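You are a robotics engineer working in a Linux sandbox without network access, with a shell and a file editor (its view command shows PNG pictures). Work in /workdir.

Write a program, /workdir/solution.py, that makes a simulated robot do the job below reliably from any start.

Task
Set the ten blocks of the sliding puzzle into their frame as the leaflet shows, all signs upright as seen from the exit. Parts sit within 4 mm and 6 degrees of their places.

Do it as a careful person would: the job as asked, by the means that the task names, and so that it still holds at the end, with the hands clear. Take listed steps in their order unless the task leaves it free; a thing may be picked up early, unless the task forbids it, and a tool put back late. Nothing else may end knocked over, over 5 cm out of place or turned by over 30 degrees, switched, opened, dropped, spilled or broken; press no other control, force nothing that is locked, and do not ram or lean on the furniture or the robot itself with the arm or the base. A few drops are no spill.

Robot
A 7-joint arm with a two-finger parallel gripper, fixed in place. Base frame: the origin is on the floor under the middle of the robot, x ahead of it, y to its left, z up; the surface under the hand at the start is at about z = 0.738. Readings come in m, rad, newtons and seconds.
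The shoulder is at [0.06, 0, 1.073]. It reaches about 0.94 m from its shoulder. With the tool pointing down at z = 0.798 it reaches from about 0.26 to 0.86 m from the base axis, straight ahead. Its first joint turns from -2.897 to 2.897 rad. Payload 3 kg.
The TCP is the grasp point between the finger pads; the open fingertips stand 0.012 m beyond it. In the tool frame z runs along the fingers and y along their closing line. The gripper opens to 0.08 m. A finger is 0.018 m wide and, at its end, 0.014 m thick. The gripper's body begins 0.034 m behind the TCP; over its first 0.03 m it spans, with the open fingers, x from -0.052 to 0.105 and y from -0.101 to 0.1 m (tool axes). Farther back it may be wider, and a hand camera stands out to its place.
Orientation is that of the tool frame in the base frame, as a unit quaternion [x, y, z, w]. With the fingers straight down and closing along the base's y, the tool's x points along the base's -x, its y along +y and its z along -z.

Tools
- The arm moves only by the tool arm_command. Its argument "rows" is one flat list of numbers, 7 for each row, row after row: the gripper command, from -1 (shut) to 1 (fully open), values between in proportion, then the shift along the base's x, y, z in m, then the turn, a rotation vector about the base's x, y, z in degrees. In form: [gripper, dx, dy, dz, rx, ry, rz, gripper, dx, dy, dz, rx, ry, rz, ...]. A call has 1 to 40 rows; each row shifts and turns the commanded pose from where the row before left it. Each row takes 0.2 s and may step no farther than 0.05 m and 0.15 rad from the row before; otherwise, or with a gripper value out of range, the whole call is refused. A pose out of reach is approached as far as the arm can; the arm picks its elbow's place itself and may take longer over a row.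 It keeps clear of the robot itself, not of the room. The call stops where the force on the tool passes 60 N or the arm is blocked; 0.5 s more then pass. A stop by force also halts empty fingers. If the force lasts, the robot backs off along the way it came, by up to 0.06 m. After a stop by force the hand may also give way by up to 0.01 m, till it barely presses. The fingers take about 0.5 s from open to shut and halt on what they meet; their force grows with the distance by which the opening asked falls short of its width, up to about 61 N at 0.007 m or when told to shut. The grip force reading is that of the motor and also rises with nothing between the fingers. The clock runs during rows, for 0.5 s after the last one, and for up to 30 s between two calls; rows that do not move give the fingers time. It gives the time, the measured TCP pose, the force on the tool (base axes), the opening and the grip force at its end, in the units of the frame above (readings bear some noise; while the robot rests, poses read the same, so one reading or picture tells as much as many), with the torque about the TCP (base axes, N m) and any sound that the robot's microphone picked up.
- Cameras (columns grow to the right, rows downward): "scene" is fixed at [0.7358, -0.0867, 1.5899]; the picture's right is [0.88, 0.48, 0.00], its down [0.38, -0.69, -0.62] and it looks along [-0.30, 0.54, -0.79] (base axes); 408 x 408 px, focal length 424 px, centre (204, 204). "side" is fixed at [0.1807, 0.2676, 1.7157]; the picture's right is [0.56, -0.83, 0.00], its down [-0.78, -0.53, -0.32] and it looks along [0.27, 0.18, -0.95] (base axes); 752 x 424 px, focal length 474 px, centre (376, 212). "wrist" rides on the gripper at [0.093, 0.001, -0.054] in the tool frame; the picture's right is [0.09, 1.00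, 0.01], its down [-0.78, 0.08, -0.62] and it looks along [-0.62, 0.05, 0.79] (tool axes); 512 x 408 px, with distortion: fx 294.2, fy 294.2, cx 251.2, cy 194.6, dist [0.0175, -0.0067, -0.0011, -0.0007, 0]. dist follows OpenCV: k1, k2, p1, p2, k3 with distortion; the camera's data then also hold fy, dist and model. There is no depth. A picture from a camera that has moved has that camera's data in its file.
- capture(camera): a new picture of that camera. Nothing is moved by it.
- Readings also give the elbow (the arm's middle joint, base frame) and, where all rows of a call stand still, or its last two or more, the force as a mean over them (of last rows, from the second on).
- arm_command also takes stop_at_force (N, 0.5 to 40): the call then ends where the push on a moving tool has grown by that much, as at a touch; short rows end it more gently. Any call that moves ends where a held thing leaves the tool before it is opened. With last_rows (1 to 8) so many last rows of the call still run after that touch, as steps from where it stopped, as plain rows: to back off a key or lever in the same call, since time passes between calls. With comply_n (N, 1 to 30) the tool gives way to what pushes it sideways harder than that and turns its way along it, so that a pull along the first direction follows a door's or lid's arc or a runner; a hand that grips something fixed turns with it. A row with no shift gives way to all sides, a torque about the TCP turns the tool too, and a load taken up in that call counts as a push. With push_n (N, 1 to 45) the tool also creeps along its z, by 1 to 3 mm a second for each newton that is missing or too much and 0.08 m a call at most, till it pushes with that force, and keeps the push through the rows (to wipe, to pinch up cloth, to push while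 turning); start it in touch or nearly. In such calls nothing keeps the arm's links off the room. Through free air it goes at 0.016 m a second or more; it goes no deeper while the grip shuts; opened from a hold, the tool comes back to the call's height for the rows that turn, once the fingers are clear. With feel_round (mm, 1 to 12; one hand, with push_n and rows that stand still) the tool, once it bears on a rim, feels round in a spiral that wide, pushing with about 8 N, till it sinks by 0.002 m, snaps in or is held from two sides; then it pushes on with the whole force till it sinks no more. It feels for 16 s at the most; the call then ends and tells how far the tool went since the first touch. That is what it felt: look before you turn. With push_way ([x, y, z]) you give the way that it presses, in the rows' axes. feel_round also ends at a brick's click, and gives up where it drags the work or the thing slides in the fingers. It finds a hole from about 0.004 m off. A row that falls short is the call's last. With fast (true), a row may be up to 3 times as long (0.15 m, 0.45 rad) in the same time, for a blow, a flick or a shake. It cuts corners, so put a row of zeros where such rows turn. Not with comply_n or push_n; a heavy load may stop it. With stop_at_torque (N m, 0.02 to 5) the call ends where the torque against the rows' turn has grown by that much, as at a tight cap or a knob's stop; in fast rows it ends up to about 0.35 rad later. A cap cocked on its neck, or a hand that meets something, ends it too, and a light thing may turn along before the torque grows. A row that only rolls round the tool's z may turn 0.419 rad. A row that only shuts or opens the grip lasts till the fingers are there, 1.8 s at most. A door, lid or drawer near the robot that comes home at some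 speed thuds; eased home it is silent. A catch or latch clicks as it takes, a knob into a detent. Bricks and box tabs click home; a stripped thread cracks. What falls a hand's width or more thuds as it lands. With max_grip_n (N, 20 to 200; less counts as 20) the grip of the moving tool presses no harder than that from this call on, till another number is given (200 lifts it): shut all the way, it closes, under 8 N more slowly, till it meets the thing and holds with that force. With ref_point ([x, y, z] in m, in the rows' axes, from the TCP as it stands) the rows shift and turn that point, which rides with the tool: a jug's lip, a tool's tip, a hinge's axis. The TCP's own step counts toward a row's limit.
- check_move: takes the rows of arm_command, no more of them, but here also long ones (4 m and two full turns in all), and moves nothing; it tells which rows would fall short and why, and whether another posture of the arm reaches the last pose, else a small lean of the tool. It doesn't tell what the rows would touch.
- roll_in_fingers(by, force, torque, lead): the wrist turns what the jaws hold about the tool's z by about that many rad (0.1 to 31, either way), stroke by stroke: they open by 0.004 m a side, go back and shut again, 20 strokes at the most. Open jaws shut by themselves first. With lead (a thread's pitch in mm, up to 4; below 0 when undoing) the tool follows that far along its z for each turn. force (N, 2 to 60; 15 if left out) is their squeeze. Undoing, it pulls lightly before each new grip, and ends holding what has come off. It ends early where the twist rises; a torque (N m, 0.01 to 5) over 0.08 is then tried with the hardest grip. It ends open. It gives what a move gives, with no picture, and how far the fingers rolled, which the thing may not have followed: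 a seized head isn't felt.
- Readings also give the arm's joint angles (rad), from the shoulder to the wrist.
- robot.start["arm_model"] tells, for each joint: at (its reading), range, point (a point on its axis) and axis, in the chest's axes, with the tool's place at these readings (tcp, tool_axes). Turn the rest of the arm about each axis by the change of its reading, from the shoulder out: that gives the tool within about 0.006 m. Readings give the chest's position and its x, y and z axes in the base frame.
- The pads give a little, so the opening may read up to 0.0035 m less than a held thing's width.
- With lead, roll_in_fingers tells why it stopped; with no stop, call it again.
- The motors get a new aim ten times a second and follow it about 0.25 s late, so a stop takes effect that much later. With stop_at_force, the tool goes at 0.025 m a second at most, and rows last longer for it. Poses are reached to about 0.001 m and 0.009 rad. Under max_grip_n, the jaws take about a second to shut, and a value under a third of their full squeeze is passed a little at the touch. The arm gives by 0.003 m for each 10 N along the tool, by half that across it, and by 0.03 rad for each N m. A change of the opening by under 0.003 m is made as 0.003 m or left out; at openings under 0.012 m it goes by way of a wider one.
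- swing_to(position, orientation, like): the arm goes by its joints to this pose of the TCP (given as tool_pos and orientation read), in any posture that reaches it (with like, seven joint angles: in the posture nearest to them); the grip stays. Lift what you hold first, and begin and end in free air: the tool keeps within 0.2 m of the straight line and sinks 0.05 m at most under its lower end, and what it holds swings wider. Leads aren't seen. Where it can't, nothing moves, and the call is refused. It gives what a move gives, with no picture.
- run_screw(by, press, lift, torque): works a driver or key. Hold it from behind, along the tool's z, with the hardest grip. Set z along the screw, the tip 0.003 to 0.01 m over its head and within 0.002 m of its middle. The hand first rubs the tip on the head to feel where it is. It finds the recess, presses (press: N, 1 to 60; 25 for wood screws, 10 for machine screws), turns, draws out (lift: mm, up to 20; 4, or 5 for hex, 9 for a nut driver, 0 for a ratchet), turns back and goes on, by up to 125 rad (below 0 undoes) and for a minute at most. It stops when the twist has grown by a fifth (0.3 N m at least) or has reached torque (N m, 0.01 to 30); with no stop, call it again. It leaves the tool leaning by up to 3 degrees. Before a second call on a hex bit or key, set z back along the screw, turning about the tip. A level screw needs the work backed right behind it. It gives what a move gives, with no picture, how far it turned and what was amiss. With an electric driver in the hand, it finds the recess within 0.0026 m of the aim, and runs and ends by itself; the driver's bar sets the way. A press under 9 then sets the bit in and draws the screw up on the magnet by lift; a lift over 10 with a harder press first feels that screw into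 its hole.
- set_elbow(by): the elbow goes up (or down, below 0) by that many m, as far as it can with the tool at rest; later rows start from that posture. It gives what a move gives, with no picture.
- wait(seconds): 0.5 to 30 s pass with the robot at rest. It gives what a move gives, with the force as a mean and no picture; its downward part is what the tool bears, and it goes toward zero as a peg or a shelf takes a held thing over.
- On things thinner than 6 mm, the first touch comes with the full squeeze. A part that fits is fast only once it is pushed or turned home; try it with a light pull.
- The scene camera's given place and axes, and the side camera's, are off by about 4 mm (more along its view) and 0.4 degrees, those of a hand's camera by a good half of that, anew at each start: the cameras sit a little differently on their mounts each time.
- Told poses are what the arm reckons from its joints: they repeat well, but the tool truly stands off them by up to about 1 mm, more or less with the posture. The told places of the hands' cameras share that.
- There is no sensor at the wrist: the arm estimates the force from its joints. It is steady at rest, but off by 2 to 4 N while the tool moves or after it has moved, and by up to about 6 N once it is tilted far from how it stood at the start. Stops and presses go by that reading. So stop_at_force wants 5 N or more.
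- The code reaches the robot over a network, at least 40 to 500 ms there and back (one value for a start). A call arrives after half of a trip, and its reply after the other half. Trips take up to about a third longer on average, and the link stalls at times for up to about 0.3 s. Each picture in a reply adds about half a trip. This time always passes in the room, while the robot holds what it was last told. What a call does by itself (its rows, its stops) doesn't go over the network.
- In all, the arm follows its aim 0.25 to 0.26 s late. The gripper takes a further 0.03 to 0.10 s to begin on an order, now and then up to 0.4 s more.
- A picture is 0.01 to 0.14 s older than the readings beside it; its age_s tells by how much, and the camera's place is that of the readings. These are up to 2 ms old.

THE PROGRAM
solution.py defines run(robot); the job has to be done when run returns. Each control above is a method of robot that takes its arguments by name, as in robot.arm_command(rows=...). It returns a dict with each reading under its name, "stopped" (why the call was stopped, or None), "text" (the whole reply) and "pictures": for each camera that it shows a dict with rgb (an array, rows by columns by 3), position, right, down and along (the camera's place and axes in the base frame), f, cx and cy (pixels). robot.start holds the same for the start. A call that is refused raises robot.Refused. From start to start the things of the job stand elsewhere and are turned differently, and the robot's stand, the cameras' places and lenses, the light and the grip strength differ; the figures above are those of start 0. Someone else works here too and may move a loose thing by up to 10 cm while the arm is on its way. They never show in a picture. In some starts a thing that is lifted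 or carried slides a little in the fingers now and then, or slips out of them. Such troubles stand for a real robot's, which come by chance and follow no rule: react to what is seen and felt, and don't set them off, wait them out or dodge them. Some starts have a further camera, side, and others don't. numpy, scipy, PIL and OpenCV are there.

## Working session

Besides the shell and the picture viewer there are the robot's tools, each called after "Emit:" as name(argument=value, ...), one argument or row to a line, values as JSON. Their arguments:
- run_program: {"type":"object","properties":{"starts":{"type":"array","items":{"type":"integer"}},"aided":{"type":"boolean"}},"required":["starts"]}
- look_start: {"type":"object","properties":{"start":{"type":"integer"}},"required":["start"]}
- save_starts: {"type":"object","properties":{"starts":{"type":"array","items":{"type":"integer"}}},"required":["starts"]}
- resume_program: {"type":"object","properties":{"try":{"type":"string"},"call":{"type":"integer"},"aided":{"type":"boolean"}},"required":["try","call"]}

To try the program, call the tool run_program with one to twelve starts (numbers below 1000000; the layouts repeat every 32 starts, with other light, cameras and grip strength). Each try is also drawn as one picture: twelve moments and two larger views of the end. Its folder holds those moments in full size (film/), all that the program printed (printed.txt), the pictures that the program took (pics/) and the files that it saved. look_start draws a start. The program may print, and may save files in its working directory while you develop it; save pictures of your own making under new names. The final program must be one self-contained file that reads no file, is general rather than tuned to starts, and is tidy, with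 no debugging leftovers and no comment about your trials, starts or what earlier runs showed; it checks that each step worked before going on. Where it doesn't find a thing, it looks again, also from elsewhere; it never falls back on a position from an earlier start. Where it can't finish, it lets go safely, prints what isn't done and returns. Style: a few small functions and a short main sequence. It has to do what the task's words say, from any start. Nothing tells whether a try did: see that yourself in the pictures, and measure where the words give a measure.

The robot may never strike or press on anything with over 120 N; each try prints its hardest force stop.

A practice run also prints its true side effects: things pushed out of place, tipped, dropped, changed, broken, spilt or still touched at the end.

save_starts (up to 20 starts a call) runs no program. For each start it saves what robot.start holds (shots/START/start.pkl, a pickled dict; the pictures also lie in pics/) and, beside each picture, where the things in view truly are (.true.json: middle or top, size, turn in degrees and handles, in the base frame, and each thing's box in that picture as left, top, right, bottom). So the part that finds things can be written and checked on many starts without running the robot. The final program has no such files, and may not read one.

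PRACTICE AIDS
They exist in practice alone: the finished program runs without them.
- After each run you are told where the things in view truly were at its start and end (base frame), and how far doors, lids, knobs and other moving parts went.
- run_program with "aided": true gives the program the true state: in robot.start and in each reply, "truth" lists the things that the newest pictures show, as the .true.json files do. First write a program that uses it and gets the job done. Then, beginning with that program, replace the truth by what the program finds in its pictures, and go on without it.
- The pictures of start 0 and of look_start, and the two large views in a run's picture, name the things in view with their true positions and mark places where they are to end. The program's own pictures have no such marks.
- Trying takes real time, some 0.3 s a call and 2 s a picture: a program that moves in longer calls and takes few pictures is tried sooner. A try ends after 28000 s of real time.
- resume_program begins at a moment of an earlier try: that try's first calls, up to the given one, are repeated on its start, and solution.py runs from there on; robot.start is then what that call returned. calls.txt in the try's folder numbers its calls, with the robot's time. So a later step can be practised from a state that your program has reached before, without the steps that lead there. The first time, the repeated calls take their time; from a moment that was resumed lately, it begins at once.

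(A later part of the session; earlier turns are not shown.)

```bash
cd /workdir && ls && ls runs | tail -30 && du -sh runs/022_start115 && head -c 6000 runs/022_start115/dev.txt
```

```text
build.py
cache.py
cal.pkl
chk.py
collect1.py
collect_tail.py
dev_tail.py
draw.py
ed.py
final.sh
fitglyph.py
geo.py
glyphs.pkl
glyphs0.pkl
mk.sh
offl.py
pics
rd.py
replay.py
room.pkl
runs
sheet.py
shots
show.py
show_s.py
sol.py
sol018.py
sol_cur.py
solution.py
src
start0
stress016.py
stress_tail.py
t_16.py
t_34.py
t_bias.py
t_cal.py
t_dist.py
t_flat.py
t_flat2.py
t_frame.py
t_lag.py
t_lag2.py
t_marks.py
t_notice.py
t_rec.py
t_rec2.py
t_room.py
t_room2.py
t_s.py
t_slot.py
t_trk.py
t_tum.py
t_tumv.py
t_why.py
tr.py
v
018_start80
018_start81
018_start82
018_start83
018_start84
018_start85
019_start79
020_start79
021_start100
021_start101
021_start102
021_start103
021_start104
021_start105
021_start96
021_start97
021_start98
021_start99
022_start106
022_start107
022_start108
022_start109
022_start110
022_start111
022_start112
022_start113
022_start114
022_start115
022_start116
022_start117
1.8G	runs/022_start115
[25] rough 0.7556 0.8878 0.7814
[43] sightings [10]
[47]   STOP stopped in row 37: the force on the tool changed by as much  [-2.7, 2.2, 1.2]
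[48] sightings [10]
[51] search ['red', 'green', 'blue', 'yellow']
[51] examine green [0.123 0.543 0.756]
[63] examine yellow [0.041 0.617 0.765]
[75] examine blue [0.053 0.534 0.756]
[87] examine green [0.151 0.527 0.756]
[99] examine blue [0.205 0.558 0.756]
[111] examine green [0.132 0.507 0.756]
[123] examine yellow [0.034 0.647 0.765]
[135] examine blue [0.241 0.568 0.756]
[147] examine green [0.177 0.522 0.756]
[159] examine blue [0.238 0.54  0.756]
[171] examine blue [0.011 0.514 0.756]
[183] examine yellow [0.104 0.446 0.756]
[195] examine blue [0.04  0.501 0.756]
[207] examine yellow [0.213 0.437 0.756]
[219] examine blue [0.226 0.518 0.756]
[231] examine yellow [0.09  0.421 0.756]
[243] examine blue [0.307 0.575 0.756]
[255] examine blue [-0.067  0.636  0.756]
[267] examine yellow [0.016 0.664 0.756]
[279] examine blue [-0.069  0.672  0.756]
[291] examine yellow [-0.009  0.769  0.756]
[303] examine yellow [-0.122  0.59   0.756]
[315] examine blue [-0.094  0.645  0.756]
[327] examine yellow [-0.035  0.795  0.756]
[339] examine blue [-0.081  0.704  0.756]
[351] examine yellow [-0.141  0.619  0.756]
[363] examine blue [-0.11   0.674  0.756]
[375] examine red [-0.124  0.737  0.756]
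[387] examine red [-0.108  0.793  0.756]
[402] search ['red', 'green', 'blue', 'yellow']
[402] examine red [-0.126  0.768  0.756]
[414] examine yellow [-0.008  0.799  0.756]
[426] examine red [-0.173  0.772  0.756]
[426] examine red [-0.151  0.814  0.756]
[429] search ['red', 'green', 'blue', 'yellow']
[429] examine blue [0.328 0.61  0.756]
[444] search ['red', 'green', 'blue', 'yellow']
[444] examine blue [0.313 0.542 0.756]
[456] examine blue [0.35  0.596 0.756]
[471] search ['red', 'green', 'blue', 'yellow']
[471] examine yellow [0.115 0.712 0.765]
[474] examine yellow [0.244 0.438 0.756]
[486] examine green [0.156 0.5   0.756]
[498] examine blue [0.339 0.562 0.756]
[513] search ['red', 'green', 'blue', 'yellow']
[513] examine green [0.108 0.519 0.756]
[525] examine yellow [0.039 0.687 0.765]
[537] examine yellow [-0.148  0.575  0.756]
[552] search ['red', 'green', 'blue', 'yellow']
[552] examine yellow [-0.157  0.599  0.756]
[567] search ['red', 'green', 'blue', 'yellow']
[567] examine blue [0.248 0.593 0.756]
[582] search ['red', 'green', 'blue', 'yellow']
[582] examine yellow [0.123 0.426 0.756]
[597] search ['red', 'green', 'blue', 'yellow']
[597] examine yellow [0.221 0.413 0.756]
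[612] search ['red', 'green', 'blue', 'yellow']
[615] search ['red', 'green', 'blue', 'yellow']
[615] MISHAP the hand can't bring a red block to its place
[619] examine green [0.134 0.538 0.756]
[631] examine blue [0.052 0.532 0.756]
[643] examine green [0.113 0.523 0.756]
[655] examine yellow [0.036 0.618 0.756]
[667] examine blue [0.23  0.56  0.756]
[679] examine green [0.17  0.533 0.756]
[691] examine blue [0.011 0.534 0.756]
[703] examine green [0.137 0.511 0.756]
[715] examine yellow [0.022 0.658 0.756]
[727] examine blue [0.031 0.502 0.756]
[739] examine yellow [0.083 0.441 0.756]
[751] examine yellow [0.227 0.441 0.756]
[763] examine blue [0.237 0.59  0.756]
[775] examine blue [0.229 0.522 0.756]
[787] examine yellow [0.114 0.453 0.756]
[799] examine blue [0.324 0.564 0.756]
[811] examine blue [0.261 0.575 0.756]
[823] examine blue [0.319 0.593 0.756]
[835] examine yellow [0.235 0.416 0.756]
[847] examine blue [0.253 0.548 0.756]
[859] examine yellow [0.126 0.426 0.756]
[871] examine blue [0.204 0.552 0.756]
[883] examine blue [-0.087  0.663  0.756]
[895] examine yellow [-0.119  0.601  0.756]
[907] examine blue [-0.108  0.677  0.756]
[919] examine yellow [-0.019  0.792  0.756]
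[932] examine blue [-0.083  0.688  0.756]
[944] examine yellow [-0.031  0.768  0.756]
[956] examine red [-0.109  0.749  0.756]
[968] examine red [-0.177  0.767  0.756]
[968] examine red [-0.157  0.807  0.756]
[971] search ['red', 'green', 'blue', 'yellow']
[974] search ['red', 'green', 'blue', 'yellow']
[974] examine yellow [-0.003  0.772  0.756]
[986] examine red [-0.117  0.773  0.756]
[1002] search ['red', 'green', 'blue', 'yellow']
[1005] search ['red', 'green', 'blue', 'yellow']
[1005] examine blue [0.35  0.595 0.756]
[1020] search ['red', 'green', 'blue', 'yellow']
[1020] examine yellow [0.123 0.714 0.765]
[1026] search ['red', 'green', 'blue', 'yellow']
[1026] examine yellow [-0.131  0.575  0.756]
[1038] examine red [-0.137  0.747  0.756]
[1053] search ['red', 'green', 'blue', 'yellow']
[1053] examine yellow [-0.145  0.617  0.756]
[1068] search ['red', 'green', 'blue', 'yellow']
[1068] examine blue [0.351 0.565 0.756]
[1083] search ['red', 'green', 'blue', 'yellow']
[1083] examine yellow [0.097 0.416 0.756]
[1095] examine blue [0.337 0.54  0.756]
[1110] search ['red', 'green', 'blue', 'yellow']
[1113] search ['red', 'green', 'blue', 'yellow']
[1113] examine blue [0.001 0.511 0.756]
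[1128] search ['red', 'green', 'blue', 'yellow']
[1128] examine blue [0.041 0.562 0.756]
[1140] examine red [-0.142  0.78   0.756]
[1152] examine yellow [-0.041  0.806  0.756]
[1164] examine red [-0.104  0.797  0.756]
[1176] MISHAP the hand can't bring a red block to its place
[1180] examine green [0.127 0.542 0.756]
[1192] examine yellow [0.04  0.618 0.756]
[1204] examine blue [0.051 0.533 0.756]
[1216] examine green [0.152 0.527 0.756]
[1228] examine yellow [0.029 0.651 0.756]
[1240] examine blue [0.229 0.561 0.756]
[1252] examine blue [0.015 0.53  0.756]
[1264] examine yellow [0.099 0.453 0.756]
[1276] examine green [0.112 0.521 0.756]
[1288] examine blue [0.31  0.575 0.756]
[1300] examine yellow [0.229 0.431 0.756]
[1312] examine green [0.133 0.501 0.756]
[1324] examine blue [0.045 0.508 0.756]
[1336] examine blue [0.223 0.526 0.756]
[1348] examine yellow [0.125 0.433 0.756]
[1360] examine blue [0.247 0.587 0.756]
[1372] examine blue [0.017 0.497 0.756]
[1384] examine blue [0.34  0.598 0.756]
[1396] examine blue [
```

```bash
cd /workdir && wc -l src/*.py && cat src/a_base.py src/b_vision.py
```

```text
  264 src/a_base.py
  442 src/b_vision.py
  122 src/c_room.py
  117 src/d_arm.py
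  292 src/e_scene.py
  283 src/f_plan.py
  188 src/g_act.py
  324 src/h_main.py
 2032 total
"""Set the ten blocks of a sliding puzzle into their frame, as its leaflet shows.

The wrist camera finds the frame and the blocks by their outlines and signs. Each block is taken with a
grip that suits both where it lies and where it goes, measured in the fingers, eased in between its
neighbours and checked. Lengths are in metres and angles in radians, unless a name or comment says otherwise.
"""

import contextlib
import copy
import functools
import itertools
from dataclasses import dataclass, replace

import cv2
import numpy as np
from scipy import ndimage
from scipy.optimize import least_squares, minimize
from scipy.spatial import Delaunay
from scipy.spatial.transform import Rotation

def dev(*a): pass  #DEV
MM = 0.001
DEG = np.pi / 180
UP = np.array([0.0, 0.0, 1.0])

# The puzzle at scale 1. Seen from the exit, x runs to the right and y away; a sign's top is at +y.
PITCH = 29 * MM
FLOOR = 10 * MM
RIM = 18 * MM
RAIL = 12 * MM
BLOCK_HEIGHT = 20 * MM
BEVEL = 1.0 * MM
HALF = {
    "frame": np.array([70.5, 85.0, 9.0]) * MM,
    "red": np.array([28.7, 28.7, 10.0]) * MM,
    "green": np.array([28.7, 14.2, 10.0]) * MM,
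    "blue": np.array([14.2, 28.7, 10.0]) * MM,
    "yellow": np.array([14.2, 14.2, 10.0]) * MM,
}
LABEL = np.array([(0, -79, 9), (32, 6, 0.1)]) * MM
COUNT = {"red": 1, "green": 1, "blue": 4, "yellow": 4}

# The leaflet's places in the order of its steps: kind of block, then x and y in cells from the frame's middle.
SLOTS = [
    ("red", 0, 1.5),
    ("green", 0, 0),
    ("blue", -1.5, 1.5), ("blue", 1.5, 1.5),
    ("blue", -1.5, -0.5), ("blue", 1.5, -0.5),
    ("yellow", -0.5, -1), ("yellow", 0.5, -1),
    ("yellow", -1.5, -2), ("yellow", 1.5, -2),
]

#SIGNS#

# Typical colours, relative to the grey of the room.
COLOURS = {
    "grey": (1.0, 1.0, 1.0), "red": (1.1, 0.40, 0.38), "green": (0.47, 0.8, 0.54), "blue": (0.47, 0.70, 1.1),
    "yellow": (1.35, 1.04, 0.42), "floor": (1.25, 1.0, 0.69), "frame": (0.6, 0.39, 0.32), "dish": (0.27, 0.53, 0.6),
}

# The leaflet's sheet, and its pictures as ellipses: middle and half sizes in mm, then brightness.
LEAFLET = np.array([0.41, 0.295])
LEAFLET_LEAN = 30 * DEG
LEAFLET_PICTURES = [
    (-85, 279, 108, 9, 0.65), (-146, 213, 37, 21, 0.35), (-49, 208, 45, 26, 0.5), (49, 208, 48, 27, 0.5),
    (147, 212, 33, 23, 0.55), (-146, 127, 38, 23, 0.5), (-46, 123, 47, 31, 0.55), (49, 127, 38, 22, 0.55),
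    (-97, 49, 50, 28, 0.25), (99, 46, 30, 37, 0.3),
]

# What stands beside the leaflet.
DISH_HEIGHT = 22 * MM
GLASS_RADIUS = 26 * MM
GLASS_HEIGHT = 56 * MM
GLASS_MATCH = 0.38

# The robot. The hand's boxes (middle, half sizes) are in the tool frame, the forearm's corners in the wrist's.
SHOULDER = np.array([0.06, 0.0, 1.073])
ROUGH_TABLE = 0.738
STRETCH = (0.27, 0.709)
WRIST_MIDDLE = 45 * DEG
WRIST_RANGE = 162 * DEG
WIDEST = 0.08
GRIP_FORCE = 30
HAND = [((0, 0, -0.047), (0.022, 0.103, 0.014)), ((0, 0, -0.08), (0.032, 0.103, 0.022)),
        ((-0.036, 0, -0.068), (0.017, 0.025, 0.03)), ((0, -0.022, -0.13), (0.042, 0.066, 0.028)),
        ((0, 0, -0.225), (0.042, 0.042, 0.07))]
FOREARM = ((-0.04, 0.12), (-0.06, 0.125), (-0.05, 0.05))

# How the work is done.
CARRY = 45 * MM                             # height over the table at which a block is carried
DANGLE = 20 * MM                            # more height for a block that may hang askew
GRIP_DEPTHS = np.array([15, 10.5, 6]) * MM  # how far the fingers reach down a block's sides
RELEASE = 7 * MM                            # how much wider the fingers go to let go
FRAME_LEEWAY = 40 * MM                      # how far the frame is slid if its slots are out of reach
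HOPELESS = 100                              # the cost of a slot that no grip can fill
GOOD_SIGN = 0.78                            # the correlation from which a sign counts as seen
RETRIES = 20

# Distance and angle from its slot within which a block is left alone, counts as placed, or can be pushed home.
SNUG = (2.2 * MM, 3 * DEG)
PLACED = (3.4 * MM, 5 * DEG)
NEARLY = (14 * MM, 23 * DEG)


class Mishap(Exception):
    """A step did not go as planned; the scene has to be looked at anew."""


# ---------------------------------------------------------------- geometry

def pose(position=(0, 0, 0), turn=(0, 0, 0)):
    """The 4 x 4 matrix of a position and a rotation vector."""
    matrix = np.eye(4)
    matrix[:3, :3] = cv2.Rodrigues(np.array(turn, float))[0]
    matrix[:3, 3] = position
    return matrix


def level_pose(x, y, z, yaw):
    return pose((x, y, z), (0, 0, yaw))


def shifted(matrix, shift):
    return pose(shift) @ matrix


def apply(matrix, points):
    return np.asarray(points) @ matrix[:3, :3].T + matrix[:3, 3]


def unapply(matrix, points):
    return (np.asarray(points) - matrix[:3, 3]) @ matrix[:3, :3]


def yaw_of(matrix):
    return np.arctan2(matrix[1, 0] - matrix[0, 1], matrix[0, 0] + matrix[1, 1])


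def turn_between(start, end):
    """The rotation vector, in base axes, from one pose to another."""
    return Rotation.from_matrix(end[:3, :3] @ start[:3, :3].T).as_rotvec()


def wrap(angle):
    return (angle + np.pi) % (2 * np.pi) - np.pi


def norm(vectors):
    return np.linalg.norm(vectors, axis=-1)


def unit(vectors):
    return vectors / (norm(vectors)[..., None] + 1e-12)


def lattice(*axes):
    """All combinations of the given coordinates, one to a row."""
    return np.stack(np.meshgrid(*axes, indexing="ij"), -1).reshape(-1, len(axes)).astype(float)


def descend(cost, guess, steps):
    """A minimum of a function near a guess, searched for with first steps of the given sizes."""
    simplex = guess + np.r_[np.zeros((1, len(steps))), np.diag(steps)]
    return minimize(cost, guess, method="Nelder-Mead", options={"initial_simplex": simplex, "maxfev": 600}).x


def box_corners(box):
    return apply(box[0], lattice((-1, 1), (-1, 1), (-1, 1)) * box[1])


def surface_points(boxes, spacing):
    """Points that cover the faces of the boxes."""
    points = []
    for matrix, half in boxes:
        filled = lattice(*(np.linspace(-1, 1, int(2 * size / spacing) + 2) for size in half))
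        points.append(apply(matrix, filled[np.abs(filled).max(1) == 1] * half))
    return np.concatenate(points)


def box_distance(box, points):
    """Signed distance from points to a box, given as (pose, half sizes)."""
    over = np.abs(unapply(box[0], points)) - box[1]
    return norm(np.maximum(over, 0)) + np.minimum(over.max(-1), 0)


def drum_distance(drum, points):
    """Signed distance from points to an upright cylinder, given as (x, y, radius, top)."""
    over = np.stack([norm(points[..., :2] - drum[:2]) - drum[2], points[..., 2] - drum[3]], -1)
    return norm(np.maximum(over, 0)) + np.minimum(over.max(-1), 0)


def screened(eye, points, boxes, margin):
    """Which points have one of the boxes between them and the eye."""
    hidden = np.zeros(len(points), bool)
    for matrix, half in boxes:
        origin = unapply(matrix, eye)
        way = unapply(matrix, points) - origin + 1e-12
        near, far = (-half - margin - origin) / way, (half + margin - origin) / way
        enter, leave = np.minimum(near, far).max(1), np.maximum(near, far).min(1)
        hidden |= (enter < leave) & (enter < 1) & (leave > 0)
    return hidden


@dataclass(eq=False)
class Body:
    """The frame or a block, with the pose of its middle and how well it matched the pictures."""
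    kind: str
    pose: np.ndarray
    scale: float = 1.0
    sure: bool = False
    outline_match: float = 0.0
    sign_match: float = 0.0
    spread: float = 1.0

    @property
    def name(self):
        return self.kind if self.kind == "frame" else f"{self.kind} block"

    @property
    def centre(self):
        return self.pose[:3, 3]

    @property
    def match(self):
        return self.outline_match + self.sign_match

    @property
    def box(self):
        return self.pose, HALF[self.kind] * self.scale

    @property
    def level(self):
        return self.pose[2, 2] > np.cos(3 * DEG)

    def world(self, points):
        return apply(self.pose, np.asarray(points) * self.scale)

    def local(self, points):
        return unapply(self.pose, points) / self.scale

    def changed(self, change):
        """A copy that is shifted and turned in its own axes and rescaled by the seven numbers."""
        return replace(self, pose=self.pose @ pose(change[:3], change[3:6]), scale=self.scale * (1 + change[6]))

    def solids(self):
        """The boxes that the body is made of."""
        if self.kind != "frame":
            return [self.box]
        x, y, z = HALF["frame"]
        parts = [((0, 0, FLOOR / 2 - z), (x, y, FLOOR / 2))]
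        for side in (-1, 1):
            parts.append(((side * (x - RAIL / 2), 0, 0), (RAIL / 2, y, z)))
            parts.append(((0, side * (y - RAIL / 2), 0), (x, RAIL / 2, z)))
        return [(self.pose @ pose(np.multiply(at, self.scale)), np.multiply(half, self.scale)) for at, half in parts]


def finger_boxes(opening):
    """The two fingers in the tool frame: a tip and a thicker shank each."""
    boxes = []
    for side in (-1, 1):
        boxes.append((pose((0, side * (opening / 2 + 0.007), 0.003)), np.array([0.009, 0.007, 0.009])))
        boxes.append((pose((0, side * (opening / 2 + 0.014), -0.022)), np.array([0.0105, 0.013, 0.016])))
    return boxes


# ---------------------------------------------------------------- pictures

def grey_of(rgb):
    """The colour that the grey room has in a picture."""
    pixels = cv2.blur(rgb.astype(np.float32), (5, 5)).reshape(-1, 3)
    pixels = pixels[(np.ptp(pixels, axis=1) < 0.3 * pixels.max(1)) & (pixels.max(1) > 35)]
    if len(pixels) == 0:
        return np.full(3, 100.0, np.float32)
    return np.median(pixels / pixels.mean(1, keepdims=True), 0) * np.median(pixels.mean(1))


def tint(colours):
    """Colour without its brightness; it fades towards grey in the dark."""
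    colours = np.asarray(colours, np.float32)
    mean = colours.mean(-1, keepdims=True)
    return (colours - mean) / (mean + 0.05)


def camera_pose(picture):
    axes = np.array([picture["right"], picture["down"], picture["along"]]).T
    return pose(picture["position"], Rotation.from_matrix(axes).as_rotvec())


class View:
    """A white-balanced picture with its camera and the boxes of the hand that hide part of it."""

    def __init__(self, picture, grey, colours, mount=np.eye(4), hand=()):
        self.rgb = picture["rgb"].astype(np.float32) / np.float32(grey)
        self.bright = self.rgb.mean(-1)
        self.colours, self.hand = colours, list(hand)
        self.told = camera_pose(picture)
        self.pose = self.told @ mount
        self.focal = np.array([picture["f"], picture.get("fy", picture["f"])])
        self.middle = np.array([picture["cx"], picture["cy"]]) - 0.5
        self.dist = np.array(picture.get("dist", np.zeros(5)), float)
        self.size = np.array(self.bright.shape[::-1])

    @property
    def eye(self):
        return self.pose[:3, 3]

    def pixel_size(self, point):
        return max(unapply(self.pose, point)[2], 0.02) / self.focal[0]

    def distort(self, flat):
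        k1, k2, p1, p2, k3 = self.dist
        x, y = flat[..., 0], flat[..., 1]
        r2 = np.minimum(x * x + y * y, 2.0)
        gain = 1 + r2 * (k1 + r2 * (k2 + r2 * k3))
        return np.stack([x * gain + 2 * p1 * x * y + p2 * (r2 + 2 * x * x),
                         y * gain + 2 * p2 * x * y + p1 * (r2 + 2 * y * y)], -1)

    def project(self, points, camera=None):
        local = unapply(self.pose if camera is None else camera, points)
        flat = np.clip(local[..., :2] / np.maximum(local[..., 2:], 1e-4), -5, 5)
        return self.distort(flat) * self.focal + self.middle

    def rays(self, pixels):
        seen = (np.asarray(pixels, float) - self.middle) / self.focal
        flat = seen
        for _ in range(3):
            flat = flat + seen - self.distort(flat)
        return np.concatenate([flat, np.ones_like(flat[..., :1])], -1) @ self.pose[:3, :3].T

    def on_plane(self, pixels, point, normal=(0, 0, 1)):
        rays = self.rays(pixels)
        return self.eye + rays * (np.dot(np.subtract(point, self.eye), normal) / (rays @ normal + 1e-12))[..., None]

    def inside(self, pixels, border=2):
        return ((pixels >= border) & (pixels <= self.size - 1 - border)).all(-1)

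    def shows(self, points, boxes=(), margin=1.5 * MM):
        """Which points are in the picture and hidden neither by the hand nor by the boxes."""
        return self.inside(self.project(points), 4) & ~screened(self.eye, points, [*self.hand, *boxes], margin)

    def outline_mask(self, boxes):
        mask = np.zeros(self.bright.shape, np.uint8)
        for box in boxes:
            points = surface_points([box], 0.02)
            points = points[unit(unapply(self.pose, points))[:, 2] > 0.55]
            if len(points):
                cv2.fillConvexPoly(mask, cv2.convexHull(np.rint(self.project(points)).astype(np.int32)), 1)
        return mask > 0

    def labels(self):
        """For each pixel, the index of the colour that explains it best in some light or shade."""
        smooth = cv2.GaussianBlur(self.rgb, (0, 0), 0.8)
        misses = []
        for name, colour in self.colours.items():
            colour = np.float32(colour)
            shade = np.clip(smooth @ colour / (colour @ colour), *((0, 9) if name == "grey" else (0.25, 1.7)))
            misses.append(((smooth - shade[..., None] * colour) ** 2).sum(-1))
        return np.argmin(misses, 0)

    def soft(self):
        return cv2.GaussianBlur(self.bright, (0, 0), 1.5)

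    def own(self):
        return np.float32(ndimage.binary_dilation(self.outline_mask(self.hand), iterations=6))

    def masks(self):
        labels = self.labels()
        return {name: np.float32(labels == index) for index, name in enumerate(self.colours)}


def sample(image, pixels, outside=0.0):
    """Interpolate an image at an array of pixel positions of any shape."""
    flat = np.float32(pixels).reshape(-1, 2)
    padded = np.concatenate([flat, np.zeros((512 - len(flat) % 512, 2), np.float32)]).reshape(-1, 512, 2)
    values = cv2.remap(image, padded, None, cv2.INTER_LINEAR, borderValue=(outside,) * 3)
    return values.reshape(-1, *image.shape[2:])[:len(flat)].reshape(*np.shape(pixels)[:-1], *image.shape[2:])


def square_grid(reach, step):
    """A square of points round the origin of a plane; the first index runs along x."""
    count = int(round(reach / step))
    line = np.arange(-count, count + 1) * step
    return lattice(line, line, [0]).reshape(len(line), len(line), 3)


def sum_within(running, pixels):
    """The sum of an image over the convex hull of some pixels, given the running sums along its rows."""
    hull = cv2.convexHull(np.float32(pixels))[:, 0]
< truncated lines 401-444 >
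...ges.append((corner + BEVEL * normal - reach, corner + BEVEL * normal + reach, normal))
    return edges


def edge_stations(view, body, boxes):
    """Points along the body's visible edges, with their pixels and outward normals in the picture."""
    rows = [np.zeros((0, 9))]
    for start, end, normal in box_outline(HALF[body.kind], body.local(view.eye)):
        count = int(np.clip(norm(np.subtract(*view.project(body.world([start, end])))) / 4, 2, 60))
        rows.append(np.c_[np.linspace(start, end, count), np.tile([*unit(end - start), *normal], (count, 1))])
    rows = np.concatenate(rows)
    points, alongs, outs = np.split(rows[view.shows(body.world(rows[:, :3]), boxes)], 3, axis=1)
    pixels = view.project(body.world(points))
    normals = unit(view.project(body.world(points + MM * alongs)) - pixels)[:, ::-1] * (1, -1)
    outward = ((view.project(body.world(points + MM * outs)) - pixels) * normals).sum(-1)
    return points, pixels, normals * np.sign(outward)[:, None]


def edge_offsets(profiles, offsets, colour, reach):
    """Where along each colour profile the given colour ends, and how distinct that step is."""
    unlike = np.minimum(norm(tint(profiles) - tint(colour)), 0.7)
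    blur = 2 * max(1.0, reach / 6)
    steps = ndimage.gaussian_filter1d(unlike, blur, axis=1, order=1, mode="nearest") * blur * 2.5
    rough = np.argmax(steps * (1 - 0.5 * (offsets / reach) ** 2) * (np.abs(offsets) <= reach), axis=1)
    rows = np.arange(len(profiles))[:, None]
    inner = profiles[rows, rough[:, None] - np.arange(3, 7)].mean(1)
    outer = unit(profiles[rows, rough[:, None] + np.arange(3, 7)].mean(1))
    # Across the background's colour, the shadows on it have no say in where the edge is.
    across = unit(inner - (inner * outer).sum(-1, keepdims=True) * outer)
    slope = -ndimage.gaussian_filter1d((profiles * across[:, None]).sum(-1), 1.0, axis=1, order=1)
    near = rough[:, None] + np.arange(-4, 5)
    shares = np.maximum(slope[rows, near], 0) ** 3 + 1e-15
    return (shares * offsets[near]).sum(1) / shares.sum(1), steps[rows[:, 0], rough]


def edge_marks(view, body, boxes, reach):
    """Look for the body's outline within a distance of where it is expected."""
    points, pixels, normals = edge_stations(view, body, boxes)
    reach = float(np.clip(reach / view.pixel_size(body.centre), 2, 24))
    offsets = np.arange(-int(2 * reach) - 8, int(2 * reach) + 9) / 2
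    lines = pixels[:, None] + offsets[:, None] * normals[:, None]
    aside = normals[:, None, ::-1] * (1, -1)
    profiles = np.mean([sample(view.rgb, np.clip(lines + k * aside, 0, view.size - 1)) for k in range(-2, 3)], 0)
    found, strength = edge_offsets(profiles, offsets, view.colours[body.kind], reach)
    return Marks(view, points, pixels + found[:, None] * normals, normals, np.clip((strength - 0.04) / 0.08, 0, 1))


@functools.cache
def sign_image(kind):
    """The sign's ink, ten pixels to the millimetre, the first index along y."""
    width, strokes = SIGNS[kind]
    image = np.zeros((2404, 2404), np.uint8)
    for stroke in strokes.split("|"):
        points = np.array([point.split(",") for point in stroke.split()], float)
        cv2.polylines(image, [np.rint(points * 40 + 1201.5).astype(np.int32)], False, 255, round(width * 40))
    image = cv2.resize(np.float32(image) / 255, (601, 601), interpolation=cv2.INTER_AREA)
    return -image if kind == "yellow" else image


@functools.cache
def blurred_sign(kind, tenths):
    return cv2.GaussianBlur(sign_image(kind), (0, 0), max(tenths, 1))


def sign_at(kind, points, blur):
    """How much brighter than the block's paint its sign is at points of its top."""
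    return sample(blurred_sign(kind, min(round(blur * 1e4), 20)), points[..., :2] * 1e4 + 300)


def sign_reach(kind):
    return (22 if kind == "red" else 11.5) * MM


def sign_patch(view, block, boxes):
    """The pixels round a block's sign, its points there, which of them show it, and the ink to expect; or None."""
    top, up = block.world((0, 0, BLOCK_HEIGHT / 2)), block.pose[:3, 2]
    area = block.world(square_grid(1, 0.25).reshape(-1, 3) * sign_reach(block.kind) + UP * BLOCK_HEIGHT / 2)
    if unit(view.eye - top) @ up < 0.25 or view.shows(area, boxes, 0).mean() < 0.7:
        return None
    corners = view.project(area)
    low = np.maximum(corners.min(0), 0).astype(int)
    high = np.minimum(corners.max(0) + 1, view.size).astype(int)
    pixels = np.stack(np.meshgrid(np.arange(low[0], high[0]), np.arange(low[1], high[1])), -1)
    spots = view.on_plane(pixels, top, up)
    points = block.local(spots)
    used = (np.abs(points[..., :2]) < sign_reach(block.kind)).all(-1)
    used &= view.shows(spots.reshape(-1, 3), boxes, 0.5 * MM).reshape(used.shape)
    if used.sum() < 60 or min(used.shape) < 5:
        return None
    return pixels, points, used, cv2.GaussianBlur(sign_at(block.kind, points, view.pixel_size(top) / 2), (0, 0), 0.6)


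def without_shading(values, pixels):
    """What is left of values at some pixels once a smooth change of the light is taken out."""
    x, y = ((pixels - pixels.mean(0)) / np.ptp(pixels)).T
    terms = np.polynomial.polynomial.polyvander2d(x, y, (2, 2))
    return values - terms @ np.linalg.lstsq(terms, values, rcond=None)[0]


def sign_marks(view, block, boxes, reach):
    """Match the block's sign near where it is expected. Gives marks and the correlation, or None if unseen."""
    patch = sign_patch(view, block, boxes)
    if patch is None:
        return None
    pixels, points, used, ink = patch
    pad, (left, top) = int(np.clip(reach / view.pixel_size(block.centre), 1, 20)), pixels[0, 0]
    window = np.pad(view.bright, pad, "edge")[top:, left:][:ink.shape[0] + 2 * pad, :ink.shape[1] + 2 * pad]
    pixels = pixels[used] + peak_of(correlations(window, ink, used))[::-1] - pad
    seen, expected = without_shading(sample(view.bright, pixels), pixels), without_shading(ink[used], pixels)
    match, contrast = unit(seen) @ unit(expected), max(seen @ expected / (expected @ expected + 1e-9), 0.02)
    slopes = np.stack(np.gradient(ink)[::-1], -1)[used]
    steep = norm(slopes) > 0.35 * norm(slopes).max()
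    slide = np.clip((expected - seen / contrast)[steep] / norm(slopes[steep]), -1.5, 1.5)
    normals, weights = unit(slopes[steep]), norm(slopes[steep]) ** 2
    weights *= min(len(weights) / 2, 80) / (weights.sum() + 1e-9) * (match > 0.5)
    return Marks(view, points[used][steep], pixels[steep] + slide[:, None] * normals, normals, weights), match


def best_change(body, marks, freedom, change, softness):
    """Robust least squares for the change of a body, which is expected to be within `freedom`."""
    free = np.flatnonzero(freedom)
    weights = np.concatenate([mark.weights for mark in marks])

    def misses(trial):
        moved = body.changed(trial)
        return np.concatenate([mark.misses(moved) for mark in marks])

    start = misses(change)
    slopes = np.array([(misses(change + 1e-5 * np.eye(7)[index]) - start) / 1e-5 for index in free]).T
    prior, step = np.diag(freedom[free] ** -2.0), np.zeros(len(free))
    for width in np.geomspace(3 * softness, softness, 6):
        trust = weights / (1 + ((start + slopes @ step) / width) ** 2) ** 2
        normal = slopes.T @ (trust[:, None] * slopes) + prior
        step = np.linalg.solve(normal, -slopes.T @ (trust * start) - prior @ change[free])
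    return change + np.eye(7)[free].T @ step, np.sqrt(np.linalg.eigvalsh(np.linalg.inv(normal)[:2, :2]).max())


def freedom(shift=0.01, height=0.0, lean=0.0, yaw=0.2, scale=0.0):
    """How far each of the seven numbers of a fit may be expected to change; 0 keeps it fixed."""
    return np.array([shift, shift, height, lean, lean, yaw, scale])


def fit(body, views, free, boxes=(), reaches=(4, 2, 1, 1)):
    """Refine a body's pose in the views, searching within the given reaches (mm) in turn."""
    change, moved = np.zeros(7), body
    for reach in reaches:
        edges = [edge_marks(view, moved, boxes, reach * MM) for view in views]
        signs = [sign_marks(view, moved, boxes, reach * MM) for view in views if body.kind != "frame"]
        signs = [sign for sign in signs if sign]
        softness = max(1.5, 0.6 * reach * MM / min(view.pixel_size(body.centre) for view in views))
        change, spread = best_change(body, edges + [sign[0] for sign in signs], free, change, softness)
        moved = body.changed(change)
    hits = np.concatenate([(np.abs(mark.misses(moved)) < 1.5) & (mark.weights > 0) for mark in edges])
    sign_match = max((sign[1] for sign in signs), default=0.0)
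    return replace(moved, outline_match=hits.sum() / max(len(hits), 8), sign_match=sign_match, spread=spread)


def sightings_of(body, views, boxes, reaches):
    """The body's marks in those views that show it about where it is thought to be."""
    marks = []
    for view in views:
        if len(edge_stations(view, body, boxes)[0]) < 10 or view.pixel_size(body.centre) > 1.5 * MM:
            continue
        seen = fit(body, [view], freedom(height=0.003, lean=0.003), boxes, reaches)
        if seen.outline_match > 0.6 and (body.kind == "frame" or seen.sign_match > 0.8):
            sign = body.kind != "frame" and sign_marks(view, seen, boxes, MM)
            mark = sign[0] if sign else edge_marks(view, seen, boxes, MM)
            weights = mark.weights * (np.abs(mark.misses(seen)) < 1.5)
            marks.append(replace(mark, weights=weights * (8 if sign else 20) / (weights.sum() + 10)))
    return marks


def calibrate_mount(sightings, frame, table, doubt):
    """Solve for the camera's true place on its bracket, with the table, the scale and the bodies that it saw."""
    units = np.r_[[2.5 * MM] * 3, [0.25 * DEG] * 3, doubt, 0.1, np.tile([0.02, 0.02, 0.1], len(sightings))]

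    def unpack(numbers):
        numbers = numbers * units
        scale, bodies = frame.scale + numbers[7], []
        for body, (x, y, turn) in zip(sightings, numbers[8:].reshape(-1, 3)):
            z = table + numbers[6] + scale * (frame.local(body.centre)[2] + RIM / 2)
            place = level_pose(body.centre[0] + x, body.centre[1] + y, z, yaw_of(body.pose) + turn)
            bodies.append(replace(body, scale=scale, pose=place))
        return pose(numbers[:3], numbers[3:6]), bodies

    def residuals(numbers):
        mount, bodies = unpack(numbers)
        return np.concatenate([numbers, *(np.sqrt(mark.weights) * mark.misses(body, mark.view.told @ mount)
                                          for body, marks in zip(bodies, sightings.values()) for mark in marks)])

    return unpack(least_squares(residuals, np.zeros(len(units)), method="lm", ftol=1e-4).x)


# ---------------------------------------------------------------- finding things

def frame_pattern(grid, yaw):
    """Weights over a grid for the frame's rails, for the inside, and for a band round the outside."""
    over = (np.abs(unapply(level_pose(0, 0, 0, yaw), grid))[..., :2] - HALF["frame"][:2]).max(-1)
    zones = (over < 0) & (over > -RAIL), over < -RAIL - 8 * MM, (over > 10 * MM) & (over < 22 * MM)
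    return [np.float32(zone / zone.sum()) for zone in zones]


def search_frame(view, middle, reach, table, scale):
    """The likeliest place of the frame near a point, with its exit at either end, and a score up to 1."""
    step = 3 * MM * scale
    ground = square_grid(reach + 0.12, step) + (*middle[:2], table + 0.9 * RIM * scale)
    pixels = view.project(ground)
    wood = sample(view.masks["frame"], pixels)
    filling = sample(view.masks["floor"] + 0.8 * sum(view.masks[kind] for kind in COUNT), pixels)
    best = (-1.0, None, None)
    for yaw in np.arange(0, np.pi, 5 * DEG):
        rails, inside, outside = frame_pattern(square_grid(0.135, 3 * MM), yaw)
        rim = cv2.filter2D(wood, -1, rails - inside - outside / 2, borderType=cv2.BORDER_CONSTANT)
        core = cv2.filter2D(filling, -1, inside - outside / 2, borderType=cv2.BORDER_CONSTANT)
        scores = np.sqrt(np.maximum(rim, 0) * np.maximum(core, 0)) * (norm(ground[..., :2] - middle[:2]) < reach)
        if scores.max() > best[0]:
            best = (scores.max(), ground[peak_of(scores)], yaw)
    score, (x, y, _), yaw = best
    return Body("frame", level_pose(x, y, table + scale * RIM / 2, yaw), scale), score


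def exit_evidence(view, frame, boxes):
    """Above 0 if the bright label is at the end of the frame that is taken for its exit, below 0 if opposite."""
    evidence = 0.0
    for end in (-1, 1):
        spots = [frame.world(lattice(np.r_[xs, -xs] * MM, [end * (HALF["frame"][1] - RAIL / 2)], [RIM / 2]))
                 for xs in (np.arange(14, 26), np.arange(36, 56))]
        label, rail = [sample(view.bright, view.project(points[view.shows(points, boxes)])) for points in spots]
        if min(len(label), len(rail)) >= 8:
            evidence -= end * np.clip(np.median(label) / (np.median(rail) + 0.02) - 1.6, -0.6, 0.6)
    return evidence


def search_sign(view, kind, plane, reach, scale):
    """The block whose sign matches best near the origin of a plane."""
    step = sign_reach(kind) / 14
    ground = square_grid(sign_reach(kind) + reach, step)
    seen = sample(cv2.GaussianBlur(view.bright, (0, 0), max(0.3, 0.4 * step / view.pixel_size(plane[:3, 3]))),
                  view.project(apply(plane, ground * scale)))
    grid = square_grid(sign_reach(kind), step)
    disc = norm(grid) < 1.08 * sign_reach(kind)
    blur = np.hypot(0.5 * step, 0.7 * view.pixel_size(plane[:3, 3]))
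    best = (-1.0, None)
    for yaw in np.arange(0, 360, 8) * DEG:
        ink = sign_at(kind, unapply(level_pose(0, 0, 0, yaw), grid), blur)
        scores = correlations(seen, ink, disc)
        if scores.max() > best[0]:
            x, y, _ = ground[tuple(np.add(peak_of(scores), len(grid) // 2))] * scale
            best = (scores.max(), Body(kind, plane @ level_pose(x, y, -scale * BLOCK_HEIGHT / 2, yaw), scale))
    return best[1]


def colour_spots(view, kind, height, scale, known):
    """Points of a level plane that show a patch of a block's colour which the known boxes do not explain."""
    step = 2 * MM
    mask = view.masks[kind] * ~ndimage.binary_dilation(view.outline_mask(known), iterations=2)
    pixels = np.argwhere(ndimage.binary_opening(mask))[:, ::-1]
    spots = view.on_plane(pixels, (0, 0, height))
    spots = spots[(norm(spots - view.eye) < 0.6) & (view.rays(pixels)[:, 2] < 0)]
    if len(spots) == 0:
        return []
    lines = [np.arange(low - 0.03, high + 0.03, step) for low, high in zip(spots.min(0)[:2], spots.max(0)[:2])]
    ground = lattice(*lines, [height]).reshape(len(lines[0]), -1, 3)
    radius = HALF[kind][:2].min() * scale
    patch = cv2.morphologyEx(sample(mask, view.project(ground)), cv2.MORPH_CLOSE, np.ones((7, 7)))
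    cover = cv2.GaussianBlur(patch, (0, 0), 0.7 * radius / step)
    found = []
    while cover.max() > 0.33:
        found.append(ground[peak_of(cover)])
        cover[norm(ground - found[-1]) < 1.5 * radius] = 0
    return found
```

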